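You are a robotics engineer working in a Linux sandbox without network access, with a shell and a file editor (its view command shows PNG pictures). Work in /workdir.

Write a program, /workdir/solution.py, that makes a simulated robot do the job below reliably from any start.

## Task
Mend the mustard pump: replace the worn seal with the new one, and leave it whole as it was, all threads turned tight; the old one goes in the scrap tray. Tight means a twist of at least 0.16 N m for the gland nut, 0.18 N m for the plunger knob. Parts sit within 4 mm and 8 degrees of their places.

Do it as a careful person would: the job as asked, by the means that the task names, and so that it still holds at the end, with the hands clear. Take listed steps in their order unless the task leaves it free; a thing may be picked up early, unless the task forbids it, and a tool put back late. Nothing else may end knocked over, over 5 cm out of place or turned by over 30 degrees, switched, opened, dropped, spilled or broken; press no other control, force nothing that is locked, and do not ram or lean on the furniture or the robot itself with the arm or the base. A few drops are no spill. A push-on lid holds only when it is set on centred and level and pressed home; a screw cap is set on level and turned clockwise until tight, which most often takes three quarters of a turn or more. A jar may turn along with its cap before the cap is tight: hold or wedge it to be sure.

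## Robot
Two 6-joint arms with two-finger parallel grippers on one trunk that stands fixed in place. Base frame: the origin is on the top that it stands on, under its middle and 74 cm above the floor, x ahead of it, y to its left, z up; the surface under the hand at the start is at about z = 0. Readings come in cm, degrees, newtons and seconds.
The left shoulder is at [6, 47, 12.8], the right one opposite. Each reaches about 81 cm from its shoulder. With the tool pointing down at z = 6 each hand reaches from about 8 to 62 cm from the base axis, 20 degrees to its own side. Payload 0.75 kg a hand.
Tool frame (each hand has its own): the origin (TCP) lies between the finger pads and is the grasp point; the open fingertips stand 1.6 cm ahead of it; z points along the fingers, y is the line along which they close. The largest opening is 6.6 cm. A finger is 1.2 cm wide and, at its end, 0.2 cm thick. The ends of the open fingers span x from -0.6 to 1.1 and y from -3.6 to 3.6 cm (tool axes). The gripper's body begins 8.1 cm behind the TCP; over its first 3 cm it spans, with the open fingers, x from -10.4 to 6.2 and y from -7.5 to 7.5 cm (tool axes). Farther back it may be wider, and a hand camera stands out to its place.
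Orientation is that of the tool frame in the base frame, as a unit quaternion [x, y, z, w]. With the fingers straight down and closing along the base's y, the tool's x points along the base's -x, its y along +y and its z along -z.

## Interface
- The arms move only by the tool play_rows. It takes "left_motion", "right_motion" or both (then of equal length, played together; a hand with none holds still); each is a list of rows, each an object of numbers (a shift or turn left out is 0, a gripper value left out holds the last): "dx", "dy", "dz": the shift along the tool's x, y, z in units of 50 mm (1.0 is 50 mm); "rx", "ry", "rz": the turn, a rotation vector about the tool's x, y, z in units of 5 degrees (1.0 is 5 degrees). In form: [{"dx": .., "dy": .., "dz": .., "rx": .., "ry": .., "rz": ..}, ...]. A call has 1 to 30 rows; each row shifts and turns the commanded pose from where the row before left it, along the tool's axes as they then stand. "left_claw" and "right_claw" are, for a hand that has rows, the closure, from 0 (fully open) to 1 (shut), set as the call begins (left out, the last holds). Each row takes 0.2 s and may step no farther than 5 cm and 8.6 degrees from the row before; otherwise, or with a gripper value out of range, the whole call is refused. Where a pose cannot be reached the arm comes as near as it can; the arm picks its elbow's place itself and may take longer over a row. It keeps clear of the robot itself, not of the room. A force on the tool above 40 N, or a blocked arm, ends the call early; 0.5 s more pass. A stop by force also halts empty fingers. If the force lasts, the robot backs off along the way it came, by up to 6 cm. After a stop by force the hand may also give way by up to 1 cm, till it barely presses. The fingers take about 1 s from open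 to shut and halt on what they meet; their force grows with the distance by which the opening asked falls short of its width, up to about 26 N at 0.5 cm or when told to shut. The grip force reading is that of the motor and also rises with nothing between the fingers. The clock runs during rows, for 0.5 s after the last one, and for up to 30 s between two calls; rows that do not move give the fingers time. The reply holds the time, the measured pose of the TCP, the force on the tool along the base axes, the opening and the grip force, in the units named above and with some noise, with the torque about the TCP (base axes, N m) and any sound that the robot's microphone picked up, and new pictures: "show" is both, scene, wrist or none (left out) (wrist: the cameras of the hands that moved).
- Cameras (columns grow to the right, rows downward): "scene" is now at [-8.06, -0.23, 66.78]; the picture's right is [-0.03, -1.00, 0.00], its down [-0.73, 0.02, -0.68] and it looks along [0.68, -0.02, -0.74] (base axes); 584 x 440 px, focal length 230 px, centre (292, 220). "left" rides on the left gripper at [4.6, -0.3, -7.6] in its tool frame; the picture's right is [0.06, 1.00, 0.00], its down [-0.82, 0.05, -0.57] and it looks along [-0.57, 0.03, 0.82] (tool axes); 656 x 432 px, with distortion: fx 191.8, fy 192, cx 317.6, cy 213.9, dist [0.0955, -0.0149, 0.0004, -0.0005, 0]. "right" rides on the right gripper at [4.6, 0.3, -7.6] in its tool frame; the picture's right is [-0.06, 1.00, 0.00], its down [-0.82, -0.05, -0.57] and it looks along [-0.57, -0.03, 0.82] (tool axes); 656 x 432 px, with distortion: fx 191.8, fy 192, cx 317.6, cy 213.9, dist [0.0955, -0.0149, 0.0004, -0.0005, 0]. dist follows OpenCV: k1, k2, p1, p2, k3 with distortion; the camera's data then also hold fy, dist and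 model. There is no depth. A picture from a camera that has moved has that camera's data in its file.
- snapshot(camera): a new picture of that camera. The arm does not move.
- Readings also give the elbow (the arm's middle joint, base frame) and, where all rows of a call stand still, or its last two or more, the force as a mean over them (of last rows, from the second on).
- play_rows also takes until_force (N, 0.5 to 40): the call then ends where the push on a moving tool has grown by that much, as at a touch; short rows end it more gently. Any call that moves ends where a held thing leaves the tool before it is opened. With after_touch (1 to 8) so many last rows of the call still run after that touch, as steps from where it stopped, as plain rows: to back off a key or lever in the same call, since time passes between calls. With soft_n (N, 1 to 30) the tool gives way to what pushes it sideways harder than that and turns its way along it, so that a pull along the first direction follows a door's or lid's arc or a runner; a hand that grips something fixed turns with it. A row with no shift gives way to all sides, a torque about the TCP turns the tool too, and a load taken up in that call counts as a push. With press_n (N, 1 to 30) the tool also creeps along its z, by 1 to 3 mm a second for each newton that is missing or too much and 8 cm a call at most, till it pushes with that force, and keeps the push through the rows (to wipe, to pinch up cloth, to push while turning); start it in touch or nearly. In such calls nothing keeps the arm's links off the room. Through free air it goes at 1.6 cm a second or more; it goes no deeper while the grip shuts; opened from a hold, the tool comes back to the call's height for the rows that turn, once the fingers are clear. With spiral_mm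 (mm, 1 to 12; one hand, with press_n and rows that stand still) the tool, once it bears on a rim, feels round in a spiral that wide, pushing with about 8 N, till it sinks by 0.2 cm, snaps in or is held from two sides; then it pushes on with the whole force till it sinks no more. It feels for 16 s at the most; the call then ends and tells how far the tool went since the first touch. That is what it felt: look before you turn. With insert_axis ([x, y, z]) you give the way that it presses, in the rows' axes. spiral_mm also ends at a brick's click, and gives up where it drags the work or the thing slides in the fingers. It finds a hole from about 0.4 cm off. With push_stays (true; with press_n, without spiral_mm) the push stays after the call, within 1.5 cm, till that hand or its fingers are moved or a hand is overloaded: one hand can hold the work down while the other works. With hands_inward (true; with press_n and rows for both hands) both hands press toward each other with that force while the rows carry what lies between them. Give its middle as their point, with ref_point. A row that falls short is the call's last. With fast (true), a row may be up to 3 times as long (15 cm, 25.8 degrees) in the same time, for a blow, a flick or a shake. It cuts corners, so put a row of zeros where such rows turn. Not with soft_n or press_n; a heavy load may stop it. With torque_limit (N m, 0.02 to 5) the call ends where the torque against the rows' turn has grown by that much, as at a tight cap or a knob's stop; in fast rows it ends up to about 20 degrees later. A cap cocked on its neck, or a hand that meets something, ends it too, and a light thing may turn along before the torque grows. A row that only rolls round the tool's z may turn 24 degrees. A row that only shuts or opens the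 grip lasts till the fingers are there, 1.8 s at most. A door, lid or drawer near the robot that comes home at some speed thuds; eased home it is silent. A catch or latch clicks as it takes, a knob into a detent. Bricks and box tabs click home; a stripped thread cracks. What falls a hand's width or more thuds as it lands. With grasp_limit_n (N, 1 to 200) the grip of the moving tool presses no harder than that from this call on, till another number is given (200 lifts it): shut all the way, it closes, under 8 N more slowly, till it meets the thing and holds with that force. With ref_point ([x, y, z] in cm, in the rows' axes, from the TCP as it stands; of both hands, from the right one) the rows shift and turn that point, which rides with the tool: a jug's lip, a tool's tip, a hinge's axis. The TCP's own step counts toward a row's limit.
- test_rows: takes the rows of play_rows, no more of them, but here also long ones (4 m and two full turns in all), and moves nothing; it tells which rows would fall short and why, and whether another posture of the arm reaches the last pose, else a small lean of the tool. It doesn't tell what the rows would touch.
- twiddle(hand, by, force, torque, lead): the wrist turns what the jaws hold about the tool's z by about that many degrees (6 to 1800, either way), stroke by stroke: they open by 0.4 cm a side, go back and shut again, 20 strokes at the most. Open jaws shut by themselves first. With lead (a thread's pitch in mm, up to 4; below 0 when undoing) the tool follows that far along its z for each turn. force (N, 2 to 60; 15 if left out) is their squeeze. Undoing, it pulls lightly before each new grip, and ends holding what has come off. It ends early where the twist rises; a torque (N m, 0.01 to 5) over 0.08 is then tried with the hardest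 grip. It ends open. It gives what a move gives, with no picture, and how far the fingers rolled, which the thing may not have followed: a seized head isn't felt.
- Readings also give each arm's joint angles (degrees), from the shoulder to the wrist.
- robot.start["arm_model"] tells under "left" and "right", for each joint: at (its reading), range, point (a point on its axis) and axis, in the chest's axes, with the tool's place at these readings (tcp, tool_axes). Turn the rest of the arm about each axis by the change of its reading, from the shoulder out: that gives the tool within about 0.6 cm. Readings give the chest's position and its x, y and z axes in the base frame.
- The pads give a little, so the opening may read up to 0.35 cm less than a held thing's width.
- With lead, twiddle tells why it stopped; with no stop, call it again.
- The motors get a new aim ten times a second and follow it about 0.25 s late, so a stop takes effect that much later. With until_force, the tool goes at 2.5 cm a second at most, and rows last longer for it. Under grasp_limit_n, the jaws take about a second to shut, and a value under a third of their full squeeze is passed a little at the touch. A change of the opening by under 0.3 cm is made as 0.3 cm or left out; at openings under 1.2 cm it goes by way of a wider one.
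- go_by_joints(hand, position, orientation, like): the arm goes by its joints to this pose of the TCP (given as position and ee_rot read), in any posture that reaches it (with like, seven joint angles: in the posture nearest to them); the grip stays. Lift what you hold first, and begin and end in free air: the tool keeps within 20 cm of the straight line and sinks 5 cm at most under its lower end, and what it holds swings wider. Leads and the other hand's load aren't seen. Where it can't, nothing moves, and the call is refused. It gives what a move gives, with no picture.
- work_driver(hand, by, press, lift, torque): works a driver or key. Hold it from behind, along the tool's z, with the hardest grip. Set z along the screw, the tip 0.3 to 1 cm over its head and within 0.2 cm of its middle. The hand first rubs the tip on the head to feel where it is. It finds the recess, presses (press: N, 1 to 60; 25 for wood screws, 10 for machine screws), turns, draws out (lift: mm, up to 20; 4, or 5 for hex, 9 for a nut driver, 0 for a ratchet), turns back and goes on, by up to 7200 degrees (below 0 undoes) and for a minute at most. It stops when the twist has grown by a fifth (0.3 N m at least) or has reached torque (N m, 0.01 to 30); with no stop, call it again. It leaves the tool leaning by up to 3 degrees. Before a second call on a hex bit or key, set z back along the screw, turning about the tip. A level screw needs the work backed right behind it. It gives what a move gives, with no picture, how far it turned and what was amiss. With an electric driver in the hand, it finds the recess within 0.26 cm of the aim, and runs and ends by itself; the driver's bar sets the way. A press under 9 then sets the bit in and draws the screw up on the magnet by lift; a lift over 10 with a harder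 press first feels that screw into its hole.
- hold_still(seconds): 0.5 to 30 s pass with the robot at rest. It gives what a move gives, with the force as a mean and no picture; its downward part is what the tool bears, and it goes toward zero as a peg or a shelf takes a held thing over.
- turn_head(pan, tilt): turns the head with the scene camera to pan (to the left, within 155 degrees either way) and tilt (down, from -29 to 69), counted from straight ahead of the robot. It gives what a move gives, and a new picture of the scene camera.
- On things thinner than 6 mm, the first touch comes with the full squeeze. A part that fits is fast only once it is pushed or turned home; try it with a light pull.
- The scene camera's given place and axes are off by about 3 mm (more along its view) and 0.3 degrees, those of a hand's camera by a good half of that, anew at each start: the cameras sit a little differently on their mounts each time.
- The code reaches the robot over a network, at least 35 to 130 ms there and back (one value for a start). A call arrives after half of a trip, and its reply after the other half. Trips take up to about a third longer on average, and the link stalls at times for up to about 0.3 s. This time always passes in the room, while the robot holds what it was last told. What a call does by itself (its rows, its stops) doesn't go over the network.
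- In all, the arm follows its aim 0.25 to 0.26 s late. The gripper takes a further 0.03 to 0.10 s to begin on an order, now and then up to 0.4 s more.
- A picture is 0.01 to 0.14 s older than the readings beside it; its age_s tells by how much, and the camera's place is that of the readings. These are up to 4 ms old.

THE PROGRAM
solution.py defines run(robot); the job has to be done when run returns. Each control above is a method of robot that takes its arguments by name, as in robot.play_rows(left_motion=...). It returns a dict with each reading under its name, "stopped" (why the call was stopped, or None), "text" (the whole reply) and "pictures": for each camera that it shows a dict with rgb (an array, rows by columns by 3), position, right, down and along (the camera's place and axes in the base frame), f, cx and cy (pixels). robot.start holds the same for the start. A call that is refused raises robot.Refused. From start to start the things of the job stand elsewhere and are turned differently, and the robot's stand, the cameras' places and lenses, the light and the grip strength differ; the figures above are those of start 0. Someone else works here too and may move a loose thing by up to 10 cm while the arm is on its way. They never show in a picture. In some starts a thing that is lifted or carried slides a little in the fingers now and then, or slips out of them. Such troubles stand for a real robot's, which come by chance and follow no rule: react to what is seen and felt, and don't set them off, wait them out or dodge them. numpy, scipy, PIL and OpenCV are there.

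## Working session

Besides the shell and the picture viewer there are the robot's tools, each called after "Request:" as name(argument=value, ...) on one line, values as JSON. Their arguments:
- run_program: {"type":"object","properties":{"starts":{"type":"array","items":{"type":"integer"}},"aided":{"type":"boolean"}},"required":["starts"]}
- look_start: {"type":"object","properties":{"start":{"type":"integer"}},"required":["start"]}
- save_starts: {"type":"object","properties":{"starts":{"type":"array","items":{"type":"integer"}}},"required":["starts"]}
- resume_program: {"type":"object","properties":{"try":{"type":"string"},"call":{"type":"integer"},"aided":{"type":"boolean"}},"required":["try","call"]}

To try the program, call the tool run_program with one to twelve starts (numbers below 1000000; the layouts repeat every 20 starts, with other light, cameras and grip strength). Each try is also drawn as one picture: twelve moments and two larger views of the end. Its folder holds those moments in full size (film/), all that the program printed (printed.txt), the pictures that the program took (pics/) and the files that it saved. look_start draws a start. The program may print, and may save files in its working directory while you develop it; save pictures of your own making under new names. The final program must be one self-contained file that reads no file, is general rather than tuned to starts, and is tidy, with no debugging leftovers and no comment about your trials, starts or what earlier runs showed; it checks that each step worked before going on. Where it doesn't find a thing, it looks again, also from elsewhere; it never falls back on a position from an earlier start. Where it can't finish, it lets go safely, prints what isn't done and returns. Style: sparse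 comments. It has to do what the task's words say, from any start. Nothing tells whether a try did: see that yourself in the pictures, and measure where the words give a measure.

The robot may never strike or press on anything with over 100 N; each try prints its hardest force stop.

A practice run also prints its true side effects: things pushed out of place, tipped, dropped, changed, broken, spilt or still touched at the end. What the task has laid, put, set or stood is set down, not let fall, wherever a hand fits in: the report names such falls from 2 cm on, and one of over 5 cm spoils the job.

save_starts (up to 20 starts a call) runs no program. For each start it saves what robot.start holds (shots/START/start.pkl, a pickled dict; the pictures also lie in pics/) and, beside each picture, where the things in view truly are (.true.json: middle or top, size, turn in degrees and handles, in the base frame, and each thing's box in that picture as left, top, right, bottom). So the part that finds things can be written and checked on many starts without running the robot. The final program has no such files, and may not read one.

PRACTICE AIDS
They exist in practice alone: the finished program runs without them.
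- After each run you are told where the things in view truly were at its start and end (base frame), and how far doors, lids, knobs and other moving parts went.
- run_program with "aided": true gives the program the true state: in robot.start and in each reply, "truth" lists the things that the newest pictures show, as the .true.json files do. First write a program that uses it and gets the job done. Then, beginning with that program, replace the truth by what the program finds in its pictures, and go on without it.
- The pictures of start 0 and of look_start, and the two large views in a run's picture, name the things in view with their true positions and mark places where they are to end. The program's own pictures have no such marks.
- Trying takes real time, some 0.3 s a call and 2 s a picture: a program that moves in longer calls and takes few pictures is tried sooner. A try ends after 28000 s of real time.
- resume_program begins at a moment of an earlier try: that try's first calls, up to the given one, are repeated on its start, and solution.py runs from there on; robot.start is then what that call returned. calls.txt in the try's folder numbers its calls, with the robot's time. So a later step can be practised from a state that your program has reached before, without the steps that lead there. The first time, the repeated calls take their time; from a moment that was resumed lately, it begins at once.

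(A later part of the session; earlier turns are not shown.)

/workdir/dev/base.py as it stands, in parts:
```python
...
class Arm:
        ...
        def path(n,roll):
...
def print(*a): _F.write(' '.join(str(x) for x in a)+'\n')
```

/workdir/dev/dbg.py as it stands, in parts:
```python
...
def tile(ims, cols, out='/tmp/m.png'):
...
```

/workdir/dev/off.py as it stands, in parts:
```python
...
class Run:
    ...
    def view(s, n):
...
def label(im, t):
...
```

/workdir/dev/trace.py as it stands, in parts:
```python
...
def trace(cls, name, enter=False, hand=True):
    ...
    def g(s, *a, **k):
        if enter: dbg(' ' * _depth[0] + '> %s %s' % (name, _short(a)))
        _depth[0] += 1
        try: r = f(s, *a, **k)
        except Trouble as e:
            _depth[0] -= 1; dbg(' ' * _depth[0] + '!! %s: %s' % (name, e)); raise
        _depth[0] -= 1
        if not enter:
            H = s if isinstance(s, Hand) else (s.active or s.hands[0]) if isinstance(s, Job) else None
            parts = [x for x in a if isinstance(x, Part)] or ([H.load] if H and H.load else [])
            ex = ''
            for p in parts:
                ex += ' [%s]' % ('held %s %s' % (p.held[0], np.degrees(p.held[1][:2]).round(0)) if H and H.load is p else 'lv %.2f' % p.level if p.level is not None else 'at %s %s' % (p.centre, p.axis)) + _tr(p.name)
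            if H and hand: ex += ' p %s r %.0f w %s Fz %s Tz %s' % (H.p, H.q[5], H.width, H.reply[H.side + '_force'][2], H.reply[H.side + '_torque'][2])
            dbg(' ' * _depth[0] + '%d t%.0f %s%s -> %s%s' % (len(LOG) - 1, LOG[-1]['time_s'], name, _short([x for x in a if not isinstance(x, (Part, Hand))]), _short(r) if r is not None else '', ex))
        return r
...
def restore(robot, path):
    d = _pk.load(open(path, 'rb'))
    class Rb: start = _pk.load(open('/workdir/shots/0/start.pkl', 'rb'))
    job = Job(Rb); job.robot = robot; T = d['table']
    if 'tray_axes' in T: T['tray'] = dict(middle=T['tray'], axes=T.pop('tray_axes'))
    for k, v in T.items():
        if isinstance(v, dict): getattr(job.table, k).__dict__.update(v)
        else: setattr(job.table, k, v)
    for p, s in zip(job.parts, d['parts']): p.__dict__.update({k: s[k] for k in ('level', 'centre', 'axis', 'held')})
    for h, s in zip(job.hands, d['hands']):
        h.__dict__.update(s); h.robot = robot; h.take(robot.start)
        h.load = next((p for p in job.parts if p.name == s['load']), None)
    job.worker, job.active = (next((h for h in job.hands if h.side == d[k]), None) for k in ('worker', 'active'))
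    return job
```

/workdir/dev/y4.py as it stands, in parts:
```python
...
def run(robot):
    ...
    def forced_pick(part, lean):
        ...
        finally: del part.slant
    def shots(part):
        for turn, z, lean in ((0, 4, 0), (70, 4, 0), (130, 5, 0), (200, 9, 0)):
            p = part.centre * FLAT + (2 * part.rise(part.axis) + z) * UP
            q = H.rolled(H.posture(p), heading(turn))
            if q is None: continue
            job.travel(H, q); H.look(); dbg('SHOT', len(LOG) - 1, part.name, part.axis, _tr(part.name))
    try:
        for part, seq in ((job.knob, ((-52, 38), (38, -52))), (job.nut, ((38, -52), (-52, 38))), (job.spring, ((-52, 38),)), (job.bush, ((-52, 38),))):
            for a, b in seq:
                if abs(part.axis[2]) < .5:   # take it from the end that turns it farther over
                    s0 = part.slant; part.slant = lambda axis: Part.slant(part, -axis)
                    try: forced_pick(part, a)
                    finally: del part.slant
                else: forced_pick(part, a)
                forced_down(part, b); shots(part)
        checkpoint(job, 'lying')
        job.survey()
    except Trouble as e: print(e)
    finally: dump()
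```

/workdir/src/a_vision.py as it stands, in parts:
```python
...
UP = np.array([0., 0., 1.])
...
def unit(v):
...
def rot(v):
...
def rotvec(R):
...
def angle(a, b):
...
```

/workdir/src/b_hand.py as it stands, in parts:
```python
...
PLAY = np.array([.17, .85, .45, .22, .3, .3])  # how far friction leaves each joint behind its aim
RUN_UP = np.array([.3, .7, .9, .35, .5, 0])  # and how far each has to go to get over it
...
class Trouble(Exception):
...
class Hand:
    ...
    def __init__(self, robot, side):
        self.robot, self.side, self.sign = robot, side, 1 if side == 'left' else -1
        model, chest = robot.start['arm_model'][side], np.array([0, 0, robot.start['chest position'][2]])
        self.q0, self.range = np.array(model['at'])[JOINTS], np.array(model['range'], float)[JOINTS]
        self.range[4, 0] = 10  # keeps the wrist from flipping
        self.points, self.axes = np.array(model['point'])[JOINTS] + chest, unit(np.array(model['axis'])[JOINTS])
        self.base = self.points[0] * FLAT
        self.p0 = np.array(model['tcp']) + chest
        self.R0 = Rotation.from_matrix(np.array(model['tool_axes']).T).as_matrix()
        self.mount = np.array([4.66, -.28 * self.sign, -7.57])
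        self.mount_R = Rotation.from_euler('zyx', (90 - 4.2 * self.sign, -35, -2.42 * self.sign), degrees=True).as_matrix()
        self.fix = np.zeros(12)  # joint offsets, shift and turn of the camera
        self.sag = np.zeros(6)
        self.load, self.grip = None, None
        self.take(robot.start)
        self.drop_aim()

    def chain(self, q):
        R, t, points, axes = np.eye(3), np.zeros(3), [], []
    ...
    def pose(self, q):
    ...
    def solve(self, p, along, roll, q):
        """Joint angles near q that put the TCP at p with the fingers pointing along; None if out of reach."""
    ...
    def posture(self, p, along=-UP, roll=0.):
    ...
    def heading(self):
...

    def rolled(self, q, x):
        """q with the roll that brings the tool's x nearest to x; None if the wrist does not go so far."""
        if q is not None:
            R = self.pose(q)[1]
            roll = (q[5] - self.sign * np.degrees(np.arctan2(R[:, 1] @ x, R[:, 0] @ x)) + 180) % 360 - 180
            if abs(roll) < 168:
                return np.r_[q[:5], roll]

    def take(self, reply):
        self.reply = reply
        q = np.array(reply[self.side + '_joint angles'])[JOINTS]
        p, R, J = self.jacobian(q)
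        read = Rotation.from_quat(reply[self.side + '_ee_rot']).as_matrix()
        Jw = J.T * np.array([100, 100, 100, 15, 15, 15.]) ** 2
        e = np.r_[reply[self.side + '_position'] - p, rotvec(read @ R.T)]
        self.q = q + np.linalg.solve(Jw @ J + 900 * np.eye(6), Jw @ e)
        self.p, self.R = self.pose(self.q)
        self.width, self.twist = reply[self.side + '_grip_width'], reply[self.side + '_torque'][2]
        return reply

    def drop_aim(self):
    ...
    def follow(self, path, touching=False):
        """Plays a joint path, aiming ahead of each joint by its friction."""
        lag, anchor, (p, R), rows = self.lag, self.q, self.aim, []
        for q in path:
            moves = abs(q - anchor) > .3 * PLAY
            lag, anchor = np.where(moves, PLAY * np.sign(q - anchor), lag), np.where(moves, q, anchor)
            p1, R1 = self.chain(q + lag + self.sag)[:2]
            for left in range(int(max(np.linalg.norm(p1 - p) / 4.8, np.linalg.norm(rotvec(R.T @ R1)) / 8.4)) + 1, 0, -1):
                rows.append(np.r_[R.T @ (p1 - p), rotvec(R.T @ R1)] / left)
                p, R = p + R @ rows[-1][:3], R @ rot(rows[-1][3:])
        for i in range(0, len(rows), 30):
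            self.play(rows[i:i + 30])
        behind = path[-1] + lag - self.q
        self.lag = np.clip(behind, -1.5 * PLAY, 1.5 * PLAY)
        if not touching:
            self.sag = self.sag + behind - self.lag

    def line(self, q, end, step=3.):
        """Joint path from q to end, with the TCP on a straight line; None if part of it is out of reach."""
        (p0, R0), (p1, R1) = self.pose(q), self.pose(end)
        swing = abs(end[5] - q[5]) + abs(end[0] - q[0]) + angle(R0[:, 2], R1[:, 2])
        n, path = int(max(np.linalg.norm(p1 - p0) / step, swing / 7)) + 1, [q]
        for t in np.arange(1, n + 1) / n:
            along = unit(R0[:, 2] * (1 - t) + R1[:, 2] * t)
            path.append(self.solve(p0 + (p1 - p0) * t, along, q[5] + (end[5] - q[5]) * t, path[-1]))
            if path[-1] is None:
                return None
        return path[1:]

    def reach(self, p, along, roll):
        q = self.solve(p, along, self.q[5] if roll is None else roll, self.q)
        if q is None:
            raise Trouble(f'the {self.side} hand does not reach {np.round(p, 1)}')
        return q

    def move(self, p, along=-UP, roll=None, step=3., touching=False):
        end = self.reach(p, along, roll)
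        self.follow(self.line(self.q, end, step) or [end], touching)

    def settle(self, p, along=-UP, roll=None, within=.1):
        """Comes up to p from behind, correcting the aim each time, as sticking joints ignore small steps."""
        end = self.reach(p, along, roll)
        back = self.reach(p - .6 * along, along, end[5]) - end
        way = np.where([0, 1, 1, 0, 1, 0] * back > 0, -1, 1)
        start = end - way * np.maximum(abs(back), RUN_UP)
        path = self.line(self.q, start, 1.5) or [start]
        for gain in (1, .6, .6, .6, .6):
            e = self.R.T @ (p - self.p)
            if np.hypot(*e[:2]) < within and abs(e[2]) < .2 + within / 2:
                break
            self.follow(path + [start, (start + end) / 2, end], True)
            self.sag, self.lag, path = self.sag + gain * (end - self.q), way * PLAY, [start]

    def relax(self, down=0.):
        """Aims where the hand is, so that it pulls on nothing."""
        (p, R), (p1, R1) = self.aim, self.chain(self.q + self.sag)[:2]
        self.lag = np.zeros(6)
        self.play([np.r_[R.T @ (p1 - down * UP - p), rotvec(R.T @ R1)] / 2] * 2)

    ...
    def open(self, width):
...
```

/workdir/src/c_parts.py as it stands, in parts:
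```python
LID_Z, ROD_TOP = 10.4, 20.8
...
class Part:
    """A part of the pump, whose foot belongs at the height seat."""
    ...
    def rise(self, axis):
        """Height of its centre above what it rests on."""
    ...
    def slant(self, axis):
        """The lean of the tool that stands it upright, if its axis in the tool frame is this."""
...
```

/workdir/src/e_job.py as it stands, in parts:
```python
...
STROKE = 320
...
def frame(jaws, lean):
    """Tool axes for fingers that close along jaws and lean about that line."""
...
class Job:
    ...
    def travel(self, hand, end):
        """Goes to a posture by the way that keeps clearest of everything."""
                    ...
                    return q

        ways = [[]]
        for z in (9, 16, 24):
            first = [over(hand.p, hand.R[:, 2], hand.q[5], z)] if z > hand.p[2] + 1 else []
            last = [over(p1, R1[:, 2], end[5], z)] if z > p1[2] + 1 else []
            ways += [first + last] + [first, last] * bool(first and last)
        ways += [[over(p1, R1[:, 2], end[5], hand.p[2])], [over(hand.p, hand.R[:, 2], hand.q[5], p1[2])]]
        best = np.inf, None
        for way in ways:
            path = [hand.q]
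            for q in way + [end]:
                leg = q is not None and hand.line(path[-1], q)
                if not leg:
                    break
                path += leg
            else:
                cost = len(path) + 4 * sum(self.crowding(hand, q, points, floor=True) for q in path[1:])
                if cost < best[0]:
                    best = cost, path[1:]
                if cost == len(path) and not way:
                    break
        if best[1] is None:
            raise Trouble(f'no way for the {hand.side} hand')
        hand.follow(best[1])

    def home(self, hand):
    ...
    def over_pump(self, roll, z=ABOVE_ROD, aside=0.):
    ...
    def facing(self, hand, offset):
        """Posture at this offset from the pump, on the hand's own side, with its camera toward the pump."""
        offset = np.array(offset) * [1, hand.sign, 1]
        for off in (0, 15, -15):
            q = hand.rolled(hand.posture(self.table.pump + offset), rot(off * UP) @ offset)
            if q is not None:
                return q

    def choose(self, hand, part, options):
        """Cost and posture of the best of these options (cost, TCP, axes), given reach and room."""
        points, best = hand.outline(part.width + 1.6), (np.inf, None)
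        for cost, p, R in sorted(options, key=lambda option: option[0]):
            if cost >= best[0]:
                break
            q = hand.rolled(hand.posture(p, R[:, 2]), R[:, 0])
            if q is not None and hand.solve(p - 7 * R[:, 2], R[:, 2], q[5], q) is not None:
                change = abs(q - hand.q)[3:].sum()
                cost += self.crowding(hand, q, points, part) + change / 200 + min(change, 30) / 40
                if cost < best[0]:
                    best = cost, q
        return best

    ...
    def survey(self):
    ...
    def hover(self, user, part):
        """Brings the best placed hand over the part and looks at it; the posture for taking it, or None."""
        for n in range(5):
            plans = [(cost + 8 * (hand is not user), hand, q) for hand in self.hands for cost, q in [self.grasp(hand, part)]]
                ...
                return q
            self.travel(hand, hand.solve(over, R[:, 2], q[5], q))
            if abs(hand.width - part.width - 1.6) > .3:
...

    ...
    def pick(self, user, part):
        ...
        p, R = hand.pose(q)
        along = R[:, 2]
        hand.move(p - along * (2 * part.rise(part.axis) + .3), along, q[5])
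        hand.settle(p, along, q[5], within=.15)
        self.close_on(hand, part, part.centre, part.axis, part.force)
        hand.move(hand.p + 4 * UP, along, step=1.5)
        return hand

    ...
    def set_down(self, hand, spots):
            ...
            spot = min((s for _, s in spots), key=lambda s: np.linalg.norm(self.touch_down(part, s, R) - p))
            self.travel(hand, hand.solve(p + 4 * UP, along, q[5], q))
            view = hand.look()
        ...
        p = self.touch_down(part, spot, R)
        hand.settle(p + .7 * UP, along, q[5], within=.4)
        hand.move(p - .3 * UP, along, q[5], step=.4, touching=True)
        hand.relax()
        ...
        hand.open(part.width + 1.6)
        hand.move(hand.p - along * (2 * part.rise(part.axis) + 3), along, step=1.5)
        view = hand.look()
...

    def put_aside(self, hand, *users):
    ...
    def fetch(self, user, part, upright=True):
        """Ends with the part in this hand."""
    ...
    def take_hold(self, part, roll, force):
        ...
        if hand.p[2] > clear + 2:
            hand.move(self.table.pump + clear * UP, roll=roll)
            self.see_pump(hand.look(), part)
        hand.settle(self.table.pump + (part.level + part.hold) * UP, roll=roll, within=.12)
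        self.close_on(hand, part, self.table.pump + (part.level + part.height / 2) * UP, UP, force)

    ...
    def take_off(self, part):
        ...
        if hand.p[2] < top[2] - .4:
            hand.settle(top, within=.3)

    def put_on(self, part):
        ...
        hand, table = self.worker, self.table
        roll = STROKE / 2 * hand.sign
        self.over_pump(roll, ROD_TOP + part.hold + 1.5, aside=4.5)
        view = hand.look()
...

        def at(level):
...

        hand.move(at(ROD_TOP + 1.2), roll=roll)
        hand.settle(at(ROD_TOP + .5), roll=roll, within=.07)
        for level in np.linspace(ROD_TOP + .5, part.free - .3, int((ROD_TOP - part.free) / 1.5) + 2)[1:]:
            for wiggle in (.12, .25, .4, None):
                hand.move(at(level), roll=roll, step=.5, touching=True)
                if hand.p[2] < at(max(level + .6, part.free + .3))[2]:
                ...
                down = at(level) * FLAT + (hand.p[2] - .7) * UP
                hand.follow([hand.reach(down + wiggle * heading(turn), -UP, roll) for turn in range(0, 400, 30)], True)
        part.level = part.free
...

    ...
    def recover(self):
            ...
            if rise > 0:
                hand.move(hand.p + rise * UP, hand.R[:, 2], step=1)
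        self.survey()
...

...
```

```bash
cd /workdir && cut -c1-240 runs/026_start22/dbg.txt
```

```text
> pick (left, plunger knob)
 > find (left, plunger knob)
   3 t350 open(5.63) ->  p [38.73 21.1   4.62] r -133 w 5.63 Fz 2.5 Tz 0.12
   4 t351 examine(view4) -> True [at [37.5  17.15  1.1 ] [0. 0. 1.]] T[38.0, 17.5, 1.1]/0/-143.0
  4 t351 hover() -> [  21.32   28.57  108.66   61.1    62.17 -131.  ] [at [37.5  17.15  1.1 ] [0. 0. 1.]] T[38.0, 17.5, 1.1]/0/-143.0
 8 t358 close_on([37.5  17.15  1.1 ], [0. 0. 1.], 20) ->  [held [0.42 0.   0.81] [-45.   0.]] T[37.9, 17.5, 1.1]/0/-143.0 p [37.56 17.53  1.92] r -132 w 4.1 Fz 2.8 Tz -0.25
> set_down (left, [20])
 9 t359 stance([20]) -> [  47.84   15.72  112.31  -12.89   33.26 -154.8 ] [held [0.42 0.   0.81] [-45.   0.]] T[38.0, 17.5, 5.4]/5/-146.0
 11 t368 see_load(view11) -> 0.71 [held [0.24 0.01 2.03] [-57.   0.]] T[38.1, 16.0, 6.2]/72/88.0
 14 touch to [36.71 15.97  3.77] err [-0.03  0.11 -0.11] Fz 3.0
 16 t374 open(5.63) ->  p [36.66 16.12  3.61] r -153 w 5.6 Fz -2.9 Tz 0.01
 18 t377 examine(view18) -> True [at [32.7  18.45  1.1 ] [-0.87  0.49 -0.  ]] T[33.2, 18.8, 1.1]/180/26.0
SHOT 20 plunger knob [-0.87  0.49 -0.  ]  T[33.2, 18.8, 1.1]/180/26.0
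SHOT 22 plunger knob [-0.87  0.49 -0.  ]  T[33.2, 18.8, 1.1]/180/26.0
SHOT 24 plunger knob [-0.87  0.49 -0.  ]  T[33.2, 18.8, 1.1]/180/26.0
SHOT 26 plunger knob [-0.87  0.49 -0.  ]  T[33.2, 18.8, 1.1]/180/26.0
> pick (left, plunger knob)
 > find (left, plunger knob)
   29 t400 examine(view29) -> True [at [32.7  18.45  1.1 ] [-0.87  0.49 -0.  ]] T[33.2, 18.8, 1.1]/180/26.0
   31 t402 examine(view31) -> True [at [32.7  18.45  1.1 ] [-0.87  0.49 -0.  ]] T[33.2, 18.8, 1.1]/180/26.0
   33 t405 examine(view33) -> True [at [32.7  18.45  1.1 ] [-0.87  0.49 -0.  ]] T[33.2, 18.8, 1.1]/180/26.0
   35 t407 examine(view35) -> True [at [32.7  18.45  1.1 ] [-0.87  0.49 -0.  ]] T[33.2, 18.8, 1.1]/180/26.0
   37 t410 examine(view37) -> True [at [32.7  18.45  1.1 ] [-0.87  0.49 -0.  ]] T[33.2, 18.8, 1.1]/180/26.0
  37 t410 hover() ->  [at [32.7  18.45  1.1 ] [-0.87  0.49 -0.  ]] T[33.2, 18.8, 1.1]/180/26.0
  > survey ()
   41 t424 examine(view41) -> True [at [32.7  18.45  1.1 ] [0. 0. 1.]] T[33.2, 18.8, 1.1]/180/26.0
   43 t428 examine(view43) -> True [at [32.7  18.45  1.1 ] [0. 0. 1.]] T[33.2, 18.8, 1.1]/180/26.0
  43 t428 hover() -> [29.92 30.45 97.29 31.53 76.05 43.81] [at [32.7  18.45  1.1 ] [0. 0. 1.]] T[33.2, 18.8, 1.1]/180/26.0
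 47 t434 close_on([32.7  18.45  1.1 ], [0. 0. 1.], 20) ->  [held [ 0.33 -0.    0.85] [36.  0.]] T[33.0, 19.1, 1.1]/180/25.0 p [33.26 19.05  1.56] r 44 w 4.1 Fz 6.7 Tz -0.13
> set_down (left, [20])
 48 t436 stance([20]) -> [  13.02   32.86   98.29   49.06   76.43 -133.25] [held [ 0.33 -0.    0.85] [36.  0.]] T[33.0, 19.2, 5.2]/178/23.0
 51 t449 see_load(view51) -> 0.92 [held [0.62 0.   0.44] [35.  0.]] T[40.7, 23.9, 5.6]/90/148.0
 53 touch to [40.48 22.97  2.51] err [ 0.16 -0.11  0.48] Fz 6.4
 55 t454 open(5.63) ->  p [40.57 22.84  3.07] r -133 w 5.6 Fz -2.7 Tz 0.05
 57 t457 examine(view57) -> True [at [40.3  22.75  2.1 ] [ 0.5   0.86 -0.  ]] T[40.8, 23.1, 2.1]/90/151.0
SHOT 59 plunger knob [ 0.5   0.86 -0.  ]  T[40.8, 23.1, 2.1]/90/151.0
SHOT 61 plunger knob [ 0.5   0.86 -0.  ]  T[40.8, 23.1, 2.1]/90/151.0
SHOT 63 plunger knob [ 0.5   0.86 -0.  ]  T[40.8, 23.1, 2.1]/90/151.0
SHOT 65 plunger knob [ 0.5   0.86 -0.  ]  T[40.8, 23.1, 2.1]/90/151.0
> pick (left, gland nut)
 > find (left, gland nut)
   67 t477 examine(view67) -> True [at [46.6  15.65  1.9 ] [0. 0. 1.]] T[47.1, 16.0, 1.9]/0/-145.0
  67 t477 hover() -> [23.49 46.14 66.22 34.82 81.9  62.58] [at [46.6  15.65  1.9 ] [0. 0. 1.]] T[47.1, 16.0, 1.9]/0/-145.0
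 71 t484 close_on([46.6  15.65  1.9 ], [0. 0. 1.], 20) ->  [held [0.31 0.   0.75] [35. -0.]] T[47.0, 16.1, 1.9]/0/-145.0 p [47.06 16.18  2.3 ] r 61 w 4.19 Fz 3.6 Tz -0.06
> set_down (left, [20])
 72 t485 stance([20]) -> [  10.85   47.05   70.47   46.46   86.66 -123.95] [held [0.31 0.   0.75] [35. -0.]] T[47.0, 16.2, 5.9]/2/-148.0
 75 t497 see_load(view75) -> 1.00 [held [ 0.52 -0.    0.79] [36. -0.]] T[49.8, 23.9, 5.8]/90/-32.0
 77 touch to [49.66 23.27  2.77] err [ 0.02 -0.12  0.34] Fz 7.9
 79 t502 open(5.81) ->  p [49.66 23.13  3.08] r -124 w 5.79 Fz -2.8 Tz 0.01
 81 t505 examine(view81) -> True [at [49.7  23.15  2.2 ] [ 0.5   0.87 -0.  ]] T[50.2, 23.5, 2.2]/90/-28.0
SHOT 83 gland nut [ 0.5   0.87 -0.  ]  T[50.2, 23.5, 2.2]/90/-28.0
SHOT 85 gland nut [ 0.5   0.87 -0.  ]  T[50.2, 23.5, 2.2]/90/-28.0
SHOT 87 gland nut [ 0.5   0.87 -0.  ]  T[50.2, 23.5, 2.2]/90/-28.0
SHOT 89 gland nut [ 0.5   0.87 -0.  ]  T[50.2, 23.5, 2.2]/90/-28.0
> pick (left, gland nut)
 > find (left, gland nut)
   92 t534 examine(view92) -> True [at [49.7  23.15  2.2 ] [ 0.5   0.87 -0.  ]] T[50.2, 23.5, 2.2]/90/-28.0
  92 t534 hover() -> [  10.66   47.19   70.15   46.49   86.71 -123.77] [at [49.7  23.15  2.2 ] [ 0.5   0.87 -0.  ]] T[50.2, 23.5, 2.2]/90/-28.0
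 96 t539 close_on([49.7  23.15  2.2 ], [ 0.5   0.87 -0.  ], 20) ->  [held [0.18 0.   0.49] [35. -0.]] T[49.9, 23.6, 2.1]/90/-28.0 p [49.75 23.44  2.64] r -124 w 4.19 Fz 3.2 Tz 0.0
> set_down (left, [20])
 97 t541 stance([20]) -> [14.43 42.44 73.46 35.45 78.55 61.1 ] [held [0.18 0.   0.49] [35. -0.]] T[49.9, 23.7, 6.1]/90/-30.0
 99 t551 see_load(view99) -> 1.00 [held [-0.02  0.05  0.7 ] [36. -0.]] T[50.0, 23.8, 5.5]/2/-136.0
 101 touch to [49.75 23.34  2.2 ] err [ 0.02 -0.11  0.39] Fz 8.1
 103 t556 open(5.81) ->  p [49.69 23.26  2.63] r 62 w 5.79 Fz -2.4 Tz 0.16
 105 t559 examine(view105) -> True [at [49.4  23.15  1.9 ] [0. 0. 1.]] T[49.9, 23.5, 1.9]/0/-135.0
SHOT 108 gland nut [0. 0. 1.]  T[49.9, 23.5, 1.9]/0/-135.0
SHOT 110 gland nut [0. 0. 1.]  T[49.9, 23.5, 1.9]/0/-135.0
SHOT 112 gland nut [0. 0. 1.]  T[49.9, 23.5, 1.9]/0/-135.0
SHOT 114 gland nut [0. 0. 1.]  T[49.9, 23.5, 1.9]/0/-135.0
> pick (left, spring)
 > find (left, spring)
   117 t597 open(3.69) ->  p [11.67 17.15  7.06] r 154 w 3.74 Fz 1.4 Tz 0.08
   118 t598 examine(view118) -> True [at [15.3  13.55  2.  ] [0. 0. 1.]] T[15.8, 13.9, 2.0]/0/174.0
   120 t601 examine(view120) -> True [at [15.3  13.55  2.  ] [0. 0. 1.]] T[15.8, 13.9, 2.0]/0/174.0
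   122 t604 examine(view122) -> True [at [15.3  13.55  2.  ] [0. 0. 1.]] T[15.8, 13.9, 2.0]/0/174.0
   124 t607 examine(view124) -> True [at [15.3  13.55  2.  ] [0. 0. 1.]] T[15.8, 13.9, 2.0]/0/174.0
   126 t610 examine(view126) -> True [at [15.3  13.55  2.  ] [0. 0. 1.]] T[15.8, 13.9, 2.0]/0/174.0
  126 t610 hover() ->  [at [15.3  13.55  2.  ] [0. 0. 1.]] T[15.8, 13.9, 2.0]/0/174.0
  > survey ()
   132 t640 examine(view132) -> True [at [15.3  13.55  2.  ] [0. 0. 1.]] T[15.8, 13.9, 2.0]/0/174.0
   134 t643 examine(view134) -> True [at [15.3  13.55  2.  ] [0. 0. 1.]] T[15.8, 13.9, 2.0]/0/174.0
   136 t646 examine(view136) -> True [at [15.3  13.55  2.  ] [0. 0. 1.]] T[15.8, 13.9, 2.0]/0/174.0
   138 t650 examine(view138) -> True [at [15.3  13.55  2.  ] [0. 0. 1.]] T[15.8, 13.9, 2.0]/0/174.0
   140 t653 examine(view140) -> True [at [15.3  13.55  2.  ] [0. 0. 1.]] T[15.8, 13.9, 2.0]/0/174.0
  140 t653 hover() ->  [at [15.3  13.55  2.  ] [0. 0. 1.]] T[15.8, 13.9, 2.0]/0/174.0
   146 t680 examine(view146) -> True [at [15.3  13.55  2.  ] [0. 0. 1.]] T[15.8, 13.9, 2.0]/0/174.0
   148 t682 examine(view148) -> True [at [15.3  13.55  2.  ] [0. 0. 1.]] T[15.8, 13.9, 2.0]/0/174.0
   150 t686 examine(view150) -> True [at [15.3  13.55  2.  ] [0. 0. 1.]] T[15.8, 13.9, 2.0]/0/174.0
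   152 t689 examine(view152) -> True [at [15.3  13.55  2.  ] [0. 0. 1.]] T[15.8, 13.9, 2.0]/0/174.0
   154 t692 examine(view154) -> True [at [15.3  13.55  2.  ] [0. 0. 1.]] T[15.8, 13.9, 2.0]/0/174.0
  154 t692 hover() ->  [at [15.3  13.55  2.  ] [0. 0. 1.]] T[15.8, 13.9, 2.0]/0/174.0
   159 t715 examine(view159) -> True [at [15.3  13.55  2.  ] [0. 0. 1.]] T[15.8, 13.9, 2.0]/0/174.0
   163 t738 examine(view163) -> True [at [15.3  13.55  2.  ] [0. 0. 1.]] T[15.8, 13.9, 2.0]/0/174.0
   165 t741 examine(view165) -> True [at [15.3  13.55  2.  ] [0. 0. 1.]] T[15.8, 13.9, 2.0]/0/174.0
   167 t744 examine(view167) -> True [at [15.3  13.55  2.  ] [0. 0. 1.]] T[15.8, 13.9, 2.0]/0/174.0
   169 t747 examine(view169) -> True [at [15.3  13.55  2.  ] [0. 0. 1.]] T[15.8, 13.9, 2.0]/0/174.0
  169 t747 hover() ->  [at [15.3  13.55  2.  ] [0. 0. 1.]] T[15.8, 13.9, 2.0]/0/174.0
   173 t768 examine(view173) -> True [at [15.3  13.55  2.  ] [0. 0. 1.]] T[15.8, 13.9, 2.0]/0/174.0
   177 t789 examine(view177) -> True [at [15.3  13.55  2.  ] [0. 0. 1.]] T[15.8, 13.9, 2.0]/0/174.0
   179 t792 examine(view179) -> True [at [15.3  13.55  2.  ] [0. 0. 1.]] T[15.8, 13.9, 2.0]/0/174.0
   181 t795 examine(view181) -> True [at [15.3  13.55  2.  ] [0. 0. 1.]] T[15.8, 13.9, 2.0]/0/174.0
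   183 t798 examine(view183) -> True [at [15.3  13.55  2.  ] [0. 0. 1.]] T[15.8, 13.9, 2.0]/0/174.0
  183 t798 hover() ->  [at [15.3  13.55  2.  ] [0. 0. 1.]] T[15.8, 13.9, 2.0]/0/174.0
   188 t814 examine(view188) -> True [at [15.3  13.55  2.  ] [0. 0. 1.]] T[15.8, 13.9, 2.0]/0/174.0
   191 t825 examine(view191) -> True [at [15.3  13.55  2.  ] [0. 0. 1.]] T[15.8, 13.9, 2.0]/0/174.0
   193 t828 examine(view193) -> True [at [15.3  13.55  2.  ] [0. 0. 1.]] T[15.8, 13.9, 2.0]/0/174.0
   195 t831 examine(view195) -> True [at [15.3  13.55  2.  ] [0. 0. 1.]] T[15.8, 13.9, 2.0]/0/174.0
   197 t834 examine(view197) -> True [at [15.3  13.55  2.  ] [0. 0. 1.]] T[15.8, 13.9, 2.0]/0/174.0
  197 t834 hover() ->  [at [15.3  13.55  2.  ] [0. 0. 1.]] T[15.8, 13.9, 2.0]/0/174.0
   200 t846 examine(view200) -> True [at [15.3  13.55  2.  ] [0. 0. 1.]] T[15.8, 13.9, 2.0]/0/174.0
   203 t857 examine(view203) -> True [at [15.3  13.55  2.  ] [0. 0. 1.]] T[15.8, 13.9, 2.0]/0/174.0
   205 t860 examine(view205) -> True [at [15.3  13.55  2.  ] [0. 0. 1.]] T[15.8, 13.9, 2.0]/0/174.0
   207 t863 examine(view207) -> True [at [15.3  13.55  2.  ] [0. 0. 1.]] T[15.8, 13.9, 2.0]/0/174.0
   209 t866 examine(view209) -> True [at [15.3  13.55  2.  ] [0. 0. 1.]] T[15.8, 13.9, 2.0]/0/174.0
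  209 t866 hover() ->  [at [15.3  13.55  2.  ] [0. 0. 1.]] T[15.8, 13.9, 2.0]/0/174.0
   215 t888 examine(view215) -> True [at [15.3  13.55  2.  ] [0. 0. 1.]] T[15.8, 13.9, 2.0]/0/174.0
   219 t905 examine(view219) -> True [at [15.3  13.55  2.  ] [0. 0. 1.]] T[15.8, 13.9, 2.0]/0/174.0
   221 t908 examine(view221) -> True [at [15.3  13.55  2.  ] [0. 0. 1.]] T[15.8, 13.9, 2.0]/0/174.0
   223 t911 examine(view223) -> True [at [15.3  13.55  2.  ] [0. 0. 1.]] T[15.8, 13.9, 2.0]/0/174.0
   225 t914 examine(view225) -> True [at [15.3  13.55  2.  ] [0. 0. 1.]] T[15.8, 13.9, 2.0]/0/174.0
  225 t914 hover() ->  [at [15.3  13.55  2.  ] [0. 0. 1.]] T[15.8, 13.9, 2.0]/0/174.0
  !! hover: no way for the right hand
 !! find: no way for the right hand
!! pick: no way for the right hand
```

View /workdir/runs/026_start22/film.png

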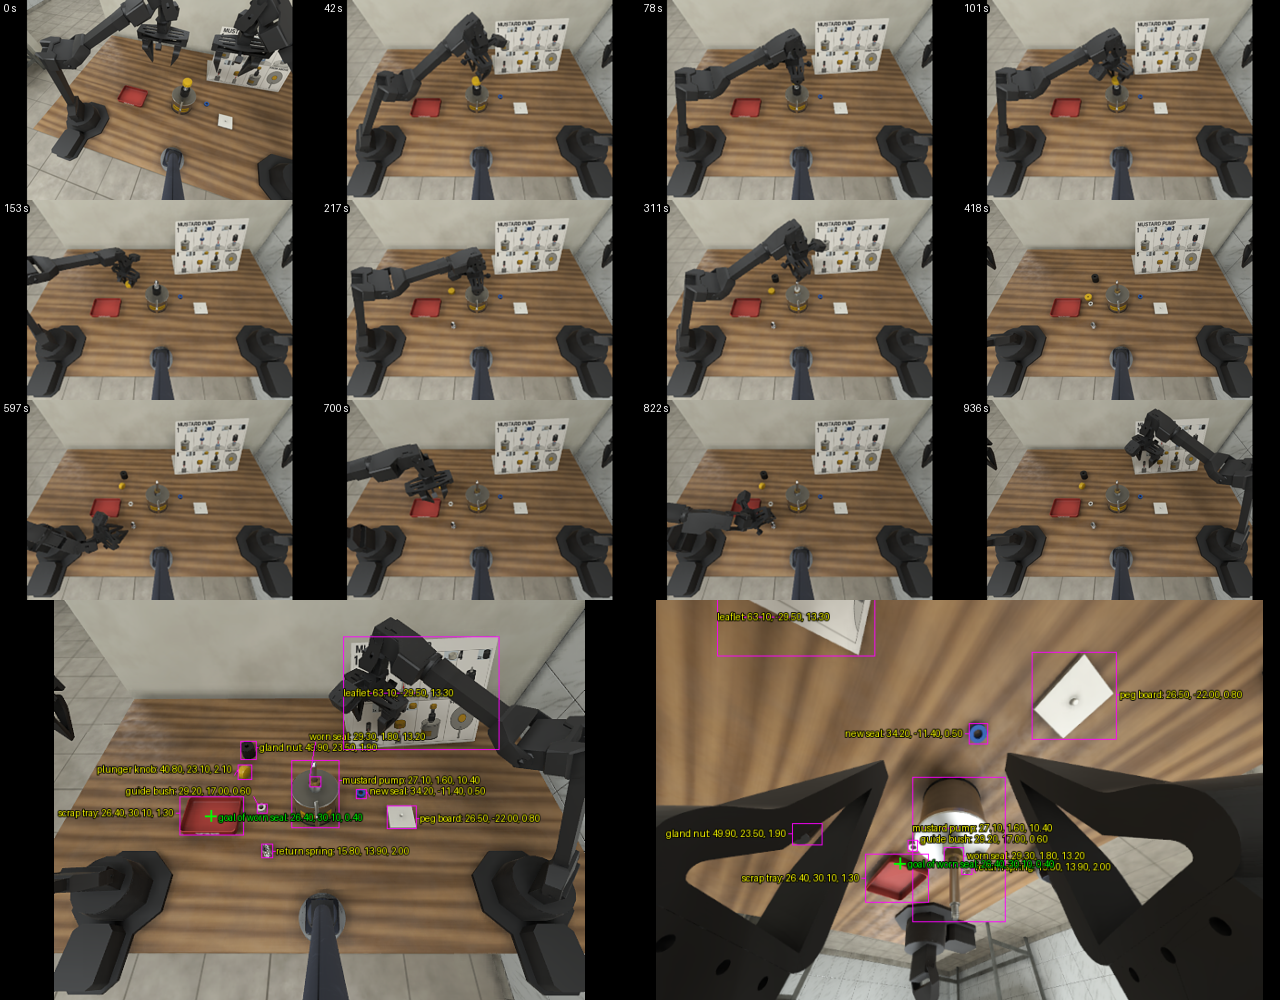

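```bash
cd /workdir && cat > /tmp/v4.py <<'E'
import sys; sys.path.insert(0,'/workdir/dev')
from off import *
r=Run('026')
for n in (29,31,33,35,37,118,120,122,124,126,132,134): m=r.meta[n]; print(n,m['p'],m['tR'][:,2],m['tR'][:,0],m['q'])
ims=[]
for n in (4,11,18,20,29,41,43,51,57,59,61,63,67,75,81,83,85,87,89,92,99,105,118,120):
    v=r.view(n); ims.append(label(cv2.resize(v.rgb.astype(np.uint8)[80:290,210:430,::-1],None,fx=1.35,fy=1.35,interpolation=cv2.INTER_CUBIC),n))
tile(ims,6)
E
python3 /tmp/v4.py
```

```text
29 [28.17 20.85  7.2 ] [ 0.54 -0.3  -0.79] [0.84 0.13 0.53] [ 60.49  -8.62 141.54 -57.71  23.02 -70.11]
31 [28.21 20.82  7.63] [ 0.55 -0.31 -0.78] [0.83 0.14 0.53] [ 60.56  -9.41 141.81 -59.1   22.91 -68.39]
33 [28.11 21.02  6.97] [ 0.53 -0.3  -0.79] [0.85 0.12 0.52] [ 59.92  -8.64 141.87 -56.6   22.22 -71.61]
35 [28.12 21.06  6.99] [ 0.53 -0.3  -0.79] [0.84 0.13 0.52] [ 60.14  -8.64 141.91 -57.39  22.59 -70.59]
37 [28.11 21.07  6.96] [ 0.53 -0.29 -0.79] [0.84 0.12 0.52] [ 60.13  -8.62 141.91 -57.21  22.6  -71.  ]
118 [11.67 17.17  7.05] [ 0.53 -0.61 -0.59] [-0.61  0.2  -0.76] [105.4   -8.92 153.99 -94.49  42.3  153.51]
120 [11.61 17.78  6.9 ] [ 0.51 -0.61 -0.61] [-0.62  0.22 -0.75] [105.   -10.57 154.83 -92.81  40.69 151.09]
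122 [11.61 18.    6.79] [ 0.51 -0.6  -0.62] [-0.64  0.22 -0.74] [104.98 -10.87 155.   -91.91  40.4  151.09]
124 [11.58 18.    6.82] [ 0.51 -0.6  -0.62] [-0.63  0.22 -0.74] [104.94 -11.02 155.02 -91.88  40.24 150.62]
126 [11.59 18.13  6.73] [ 0.51 -0.6  -0.62] [-0.63  0.22 -0.74] [104.95 -11.11 155.3  -92.01  40.14 150.79]
132 [11.42 16.6   7.29] [ 0.51 -0.62 -0.6 ] [-0.62  0.22 -0.76] [104.5   -9.42 153.19 -94.62  40.3  151.69]
134 [11.42 17.83  6.68] [ 0.51 -0.61 -0.61] [-0.63  0.23 -0.75] [105.19 -10.36 155.02 -93.11  40.29 151.39]
```

View /tmp/m.png

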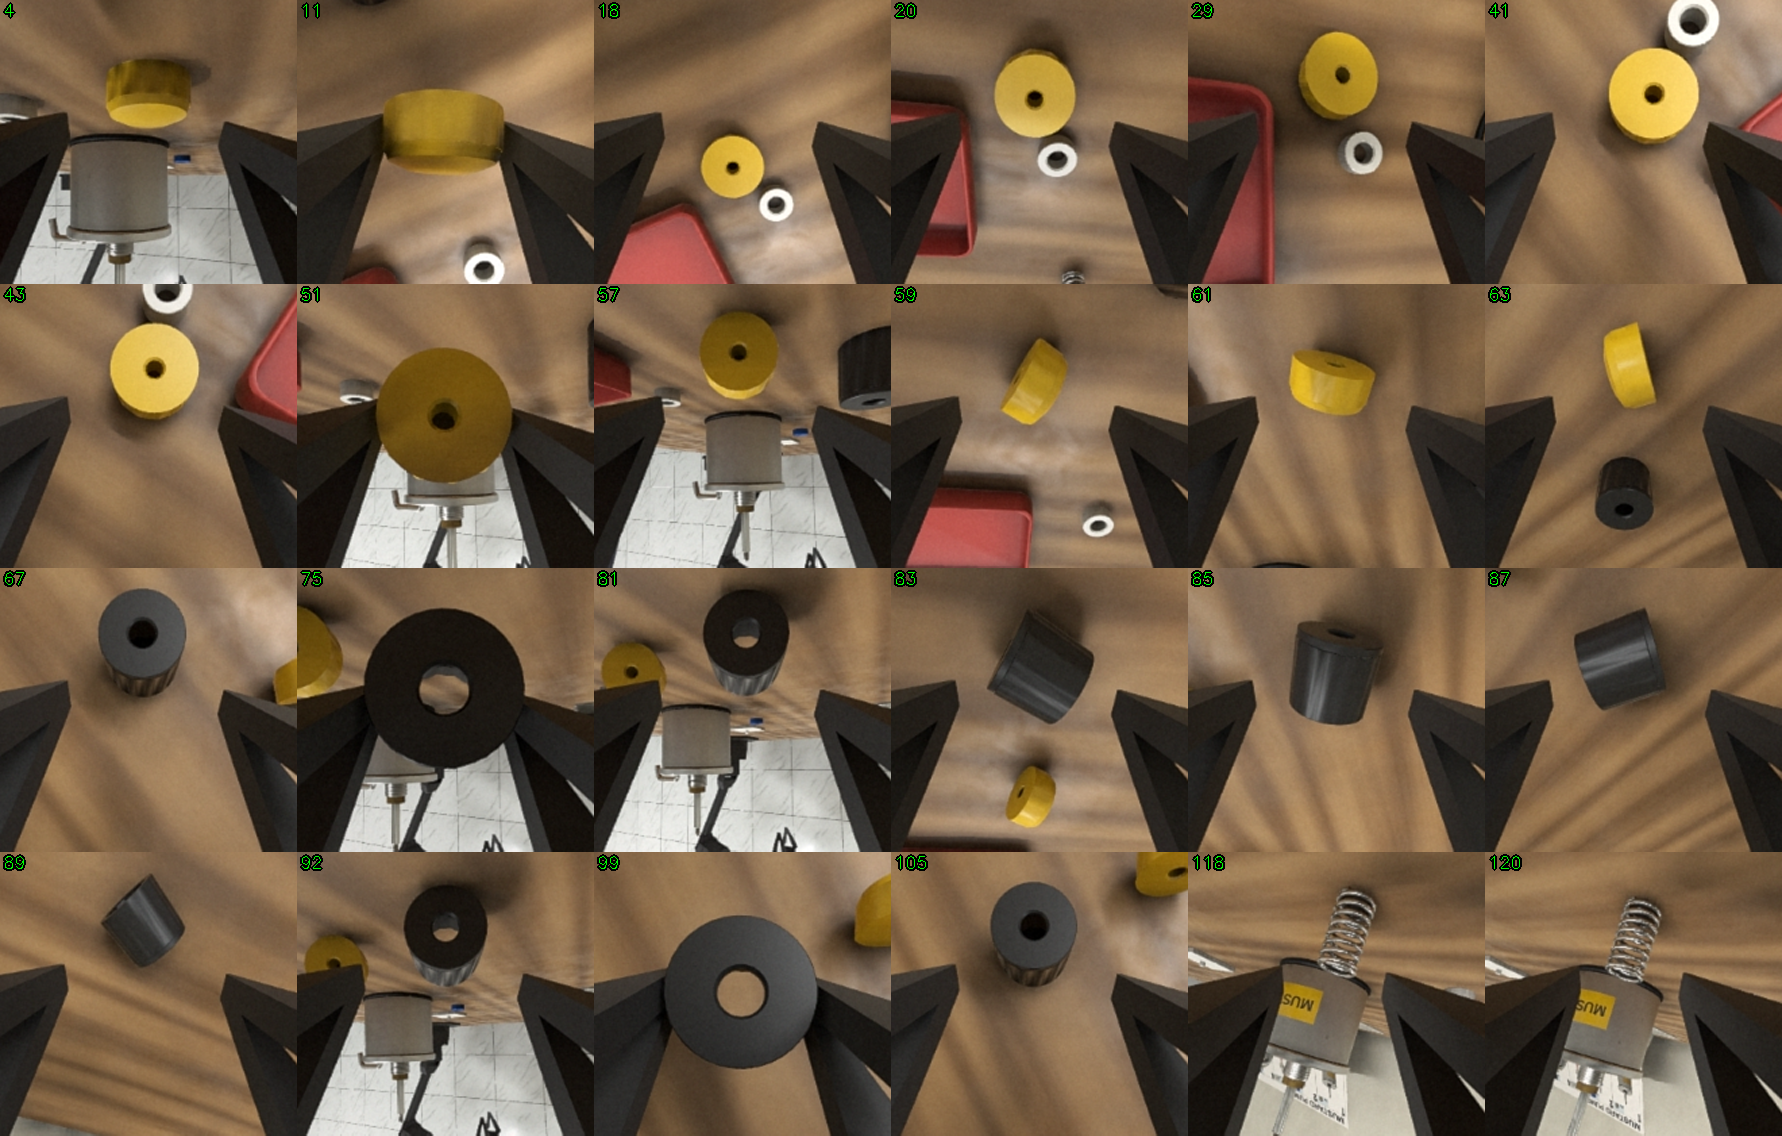

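```bash
cd /workdir && python3 - <<'E'
p='src/b_hand.py'; s=open(p).read()
a=s.index("    def rolled(self"); b=s.index("    def take(self")
s=s[:a]+'''    def rolled(self, q, x):
        """q with the roll that brings the tool's x nearest to x."""
        R = self.pose(q)[1]
        roll = (q[5] - self.sign * np.degrees(np.arctan2(R[:, 1] @ x, R[:, 0] @ x)) + 180) % 360 - 180
        return np.r_[q[:5], np.clip(roll, -170, 170)]

    def placed(self, p, R, near=None):
        """Posture with the TCP at p and these tool axes; None if out of reach."""
        q = self.posture(p, R[:, 2]) if near is None else self.solve(p, R[:, 2], near[5], near)
        return None if q is None else self.rolled(q, R[:, 0])

'''+s[b:]
s=s.replace("""        self.drop_aim()

    def chain""","""        self.along = -UP
        self.drop_aim()

    def chain""")
s=s.replace("""        for i in range(0, len(rows), 30):
""","""        self.along = self.pose(path[-1])[1][:, 2]
        for i in range(0, len(rows), 30):
""")
a=s.index("    def line(self"); b=s.index("    def relax(self")
s=s[:a]+'''    def line(self, q, end, step=3.):
        """Joint path from q to end, with the TCP on a straight line if that is within reach."""
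        (p0, R0), (p1, R1) = self.pose(q), self.pose(end)
        swing = abs(end[5] - q[5]) + abs(end[0] - q[0]) + angle(R0[:, 2], R1[:, 2])
        n, path = int(max(np.linalg.norm(p1 - p0) / step, swing / 7)) + 1, [q]
        for t in np.arange(1, n + 1) / n:
            along = unit(R0[:, 2] * (1 - t) + R1[:, 2] * t)
            path.append(self.solve(p0 + (p1 - p0) * t, along, q[5] + (end[5] - q[5]) * t, path[-1]))
            if path[-1] is None or abs(path[-1] - path[-2]).max() > 20:
                return list(np.linspace(q, end, max(n, int(abs(end - q).max() / 6) + 1) + 1)[1:])
        return path[1:]

    def reach(self, p, R=None):
        """Posture at p with these tool axes, or with the present ones."""
        q = self.placed(p, np.c_[self.R[:, :2], self.along] if R is None else R, self.q)
        if q is None:
            raise Trouble(f'the {self.side} hand does not reach {np.round(p, 1)}')
        return q

    def move(self, p, R=None, step=3., touching=False):
        self.follow(self.line(self.q, self.reach(p, R), step), touching)

    def settle(self, p, within):
        """Comes up to p from behind, correcting the aim each time, as sticking joints ignore small steps."""
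        end = self.reach(p)
        back = self.reach(p - .6 * self.along) - end
        way = np.where([0, 1, 1, 0, 1, 0] * back > 0, -1, 1)
        start = end - way * np.maximum(abs(back), RUN_UP)
        path = self.line(self.q, start, 1.5)
        for gain in (1, .6, .6, .6, .6):
            e = self.R.T @ (p - self.p)
            if np.hypot(*e[:2]) < within and abs(e[2]) < .2 + within / 2:
                break
            self.follow(path + [start, (start + end) / 2, end], True)
            self.sag, self.lag, path = self.sag + gain * (end - self.q), way * PLAY, [start]

'''+s[b:]
open(p,'w').write(s)

p='src/e_job.py'; s=open(p).read()
s=s.replace("""        best = np.inf, None
        for way in ways:
            path = [hand.q]
            for q in way + [end]:
                leg = q is not None and hand.line(path[-1], q)
                if not leg:
                    break
                path += leg
            else:
                cost = len(path) + 4 * sum(self.crowding(hand, q, points, floor=True) for q in path[1:])
                if cost < best[0]:
                    best = cost, path[1:]
                if cost == len(path) and not way:
                    break
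        if best[1] is None:
            raise Trouble(f'no way for the {hand.side} hand')
        hand.follow(best[1])
""","""        best = np.inf, None
        for way in ways:
            path = [hand.q]
            for q in way + [end]:
                if q is not None:
                    path += hand.line(path[-1], q)
            crowding = sum(self.crowding(hand, q, points, floor=True) for q in path[1:])
            if len(path) + 4 * crowding < best[0]:
                best = len(path) + 4 * crowding, path[1:]
            if not way and not crowding:
                break
        hand.follow(best[1])
""")
s=s.replace("""        for off in (0, 15, -15):
            q = hand.rolled(hand.posture(self.table.pump + offset), rot(off * UP) @ offset)
            if q is not None:
                return q
""","""        return hand.placed(self.table.pump + offset, frame(unit(np.cross(offset, UP)), 0))
""")
s=s.replace("""            q = hand.rolled(hand.posture(p, R[:, 2]), R[:, 0])
            if q is not None and hand.solve(p - 7 * R[:, 2], R[:, 2], q[5], q) is not None:
                change = abs(q - hand.q)[3:].sum()
                cost += self.crowding(hand, q, points, part) + change / 200 + min(change, 30) / 40
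""","""            q = hand.placed(p, R)
            back = None if q is None else hand.placed(p - 7 * R[:, 2], R, q)
            if back is not None and max(abs(q[5]), abs(back[5])) < 166 and abs(q - back).max() < 40:
                change = np.linalg.norm(rotvec(R.T @ hand.R))
                cost += self.crowding(hand, q, points, part) + max(0, 35 - min(q[4], back[4])) / 4
                cost += abs(q[5] - hand.q[5]) / 200 + min(change, 15) / 20
""")
s=s.replace("self.travel(hand, hand.solve(over, R[:, 2], q[5], q))","self.travel(hand, hand.placed(over, R, q))")
s=s.replace("""        along = R[:, 2]
        hand.move(p - along * (2 * part.rise(part.axis) + .3), along, q[5])
        hand.settle(p, along, q[5], within=.15)
""","""        hand.move(p - R[:, 2] * (2 * part.rise(part.axis) + .3), R)
        hand.settle(p, .15)
""")
s=s.replace("hand.move(hand.p + 4 * UP, along, step=1.5)","hand.move(hand.p + 4 * UP, step=1.5)")
s=s.replace("""            along = R[:, 2]
            spot""","""            spot""")
s=s.replace("self.travel(hand, hand.solve(p + 4 * UP, along, q[5], q))","self.travel(hand, hand.placed(p + 4 * UP, R, q))")
s=s.replace("""        hand.settle(p + .7 * UP, along, q[5], within=.4)
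        hand.move(p - .3 * UP, along, q[5], step=.4, touching=True)""","""        hand.settle(p + .7 * UP, .4)
        hand.move(p - .3 * UP, step=.4, touching=True)""")
s=s.replace("hand.move(hand.p - along * (2 * part.rise(part.axis) + 3), along, step=1.5)","hand.move(hand.p - R[:, 2] * (2 * part.rise(part.axis) + 3), step=1.5)")
s=s.replace("hand.move(self.table.pump + clear * UP, roll=roll)","hand.move(self.table.pump + clear * UP)")
s=s.replace("* UP, roll=roll, within=.12)","* UP, .12)").replace("hand.settle(top, within=.3)","hand.settle(top, .3)")
s=s.replace("hand.move(at(ROD_TOP + 1.2), roll=roll)","hand.move(at(ROD_TOP + 1.2))").replace("hand.settle(at(ROD_TOP + .5), roll=roll, within=.07)","hand.settle(at(ROD_TOP + .5), .07)")
s=s.replace("hand.move(at(level), roll=roll, step=.5, touching=True)","hand.move(at(level), step=.5, touching=True)")
s=s.replace("hand.reach(down + wiggle * heading(turn), -UP, roll)","hand.reach(down + wiggle * heading(turn))")
s=s.replace("""        roll = STROKE / 2 * hand.sign
        self.over_pump(roll, ROD""","""        self.over_pump(STROKE / 2 * hand.sign, ROD""")
s=s.replace("hand.move(hand.p + rise * UP, hand.R[:, 2], step=1)","hand.move(hand.p + rise * UP, hand.R, step=1)")
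open(p,'w').write(s)
p='dev/trace.py'; s=open(p).read()
s=s.replace("np.degrees(p.held[1][:2]).round(0)","'%.0f' % p.slant(p.held[1])")
s=s.replace("h.__dict__.update(s); h.robot","h.__dict__.update(s); h.along = s.get('along', -UP); h.robot")
open(p,'w').write(s)
p='dev/y4.py'; s=open(p).read()
s=s.replace("q = H.rolled(H.posture(p), heading(turn))","q = H.placed(p, frame(heading(turn), 0))")
s=s.replace("((job.knob, ((-52, 38), (38, -52))), (job.nut, ((38, -52), (-52, 38))), (job.spring, ((-52, 38),)), (job.bush, ((-52, 38),)))","((job.spring, ((-52, 38),)), (job.bush, ((38, -52),)), (job.nut, ((-52, 38), (-52, 38))), (job.knob, ((-52, 38),)))")
s=s.replace("""                if abs(part.axis[2]) < .5:   # take it from the end that turns it farther over
                    s0 = part.slant; part.slant = lambda axis: Part.slant(part, -axis)
                    try: forced_pick(part, a)
                    finally: del part.slant
""","""                if abs(part.axis[2]) < .5:
                    part.slant = lambda axis: abs(Part.slant(part, -axis) - 38) - 52
                    try: forced_pick(part, a)
                    finally: del part.slant
""")
s=s.replace("        job.survey()\n","""        job.survey()
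        for part in (job.spring, job.bush, job.knob):
            job.fetch(H, part); job.put_aside(H)
""")
open(p,'w').write(s)
E
grep -n "rolled\|\.solve(" src/e_job.py; dev/mk.sh dev/trace.py dev/y4.py
```

```text
(no output)
```

Request:
resume_program(try="023_start22", call=188, aided=true)

```text
start 22: the program ran to its end; ended at 740 s after 158 calls; force stops 0; side effects: none; picture: runs/027_start22/film.png
truly, at the start (base frame, cm): new seal middle [34.2, -11.4, 0.5], turned 93.0 degrees; return spring middle [29.5, 2.0, 17.3], turned -90.0 degrees; gland nut middle [29.5, 2.0, 13.4], turned -90.0 degrees; plunger knob middle [29.5, 2.0, 20.4], turned -90.0 degrees; scrap tray top [26.5, 30.0, 0.4], turned -90.0 degrees; mustard pump middle [27.3, 2.0, 10.4], turned -90.0 degrees; peg board middle [26.5, -22.0, 0.8], turned -90.0 degrees; scrap tray middle [26.5, 30.0, 1.3], turned -90.0 degrees
truly, at the end (base frame, cm): 
the fingers closed to 0.03 cm, which is not the spring
```

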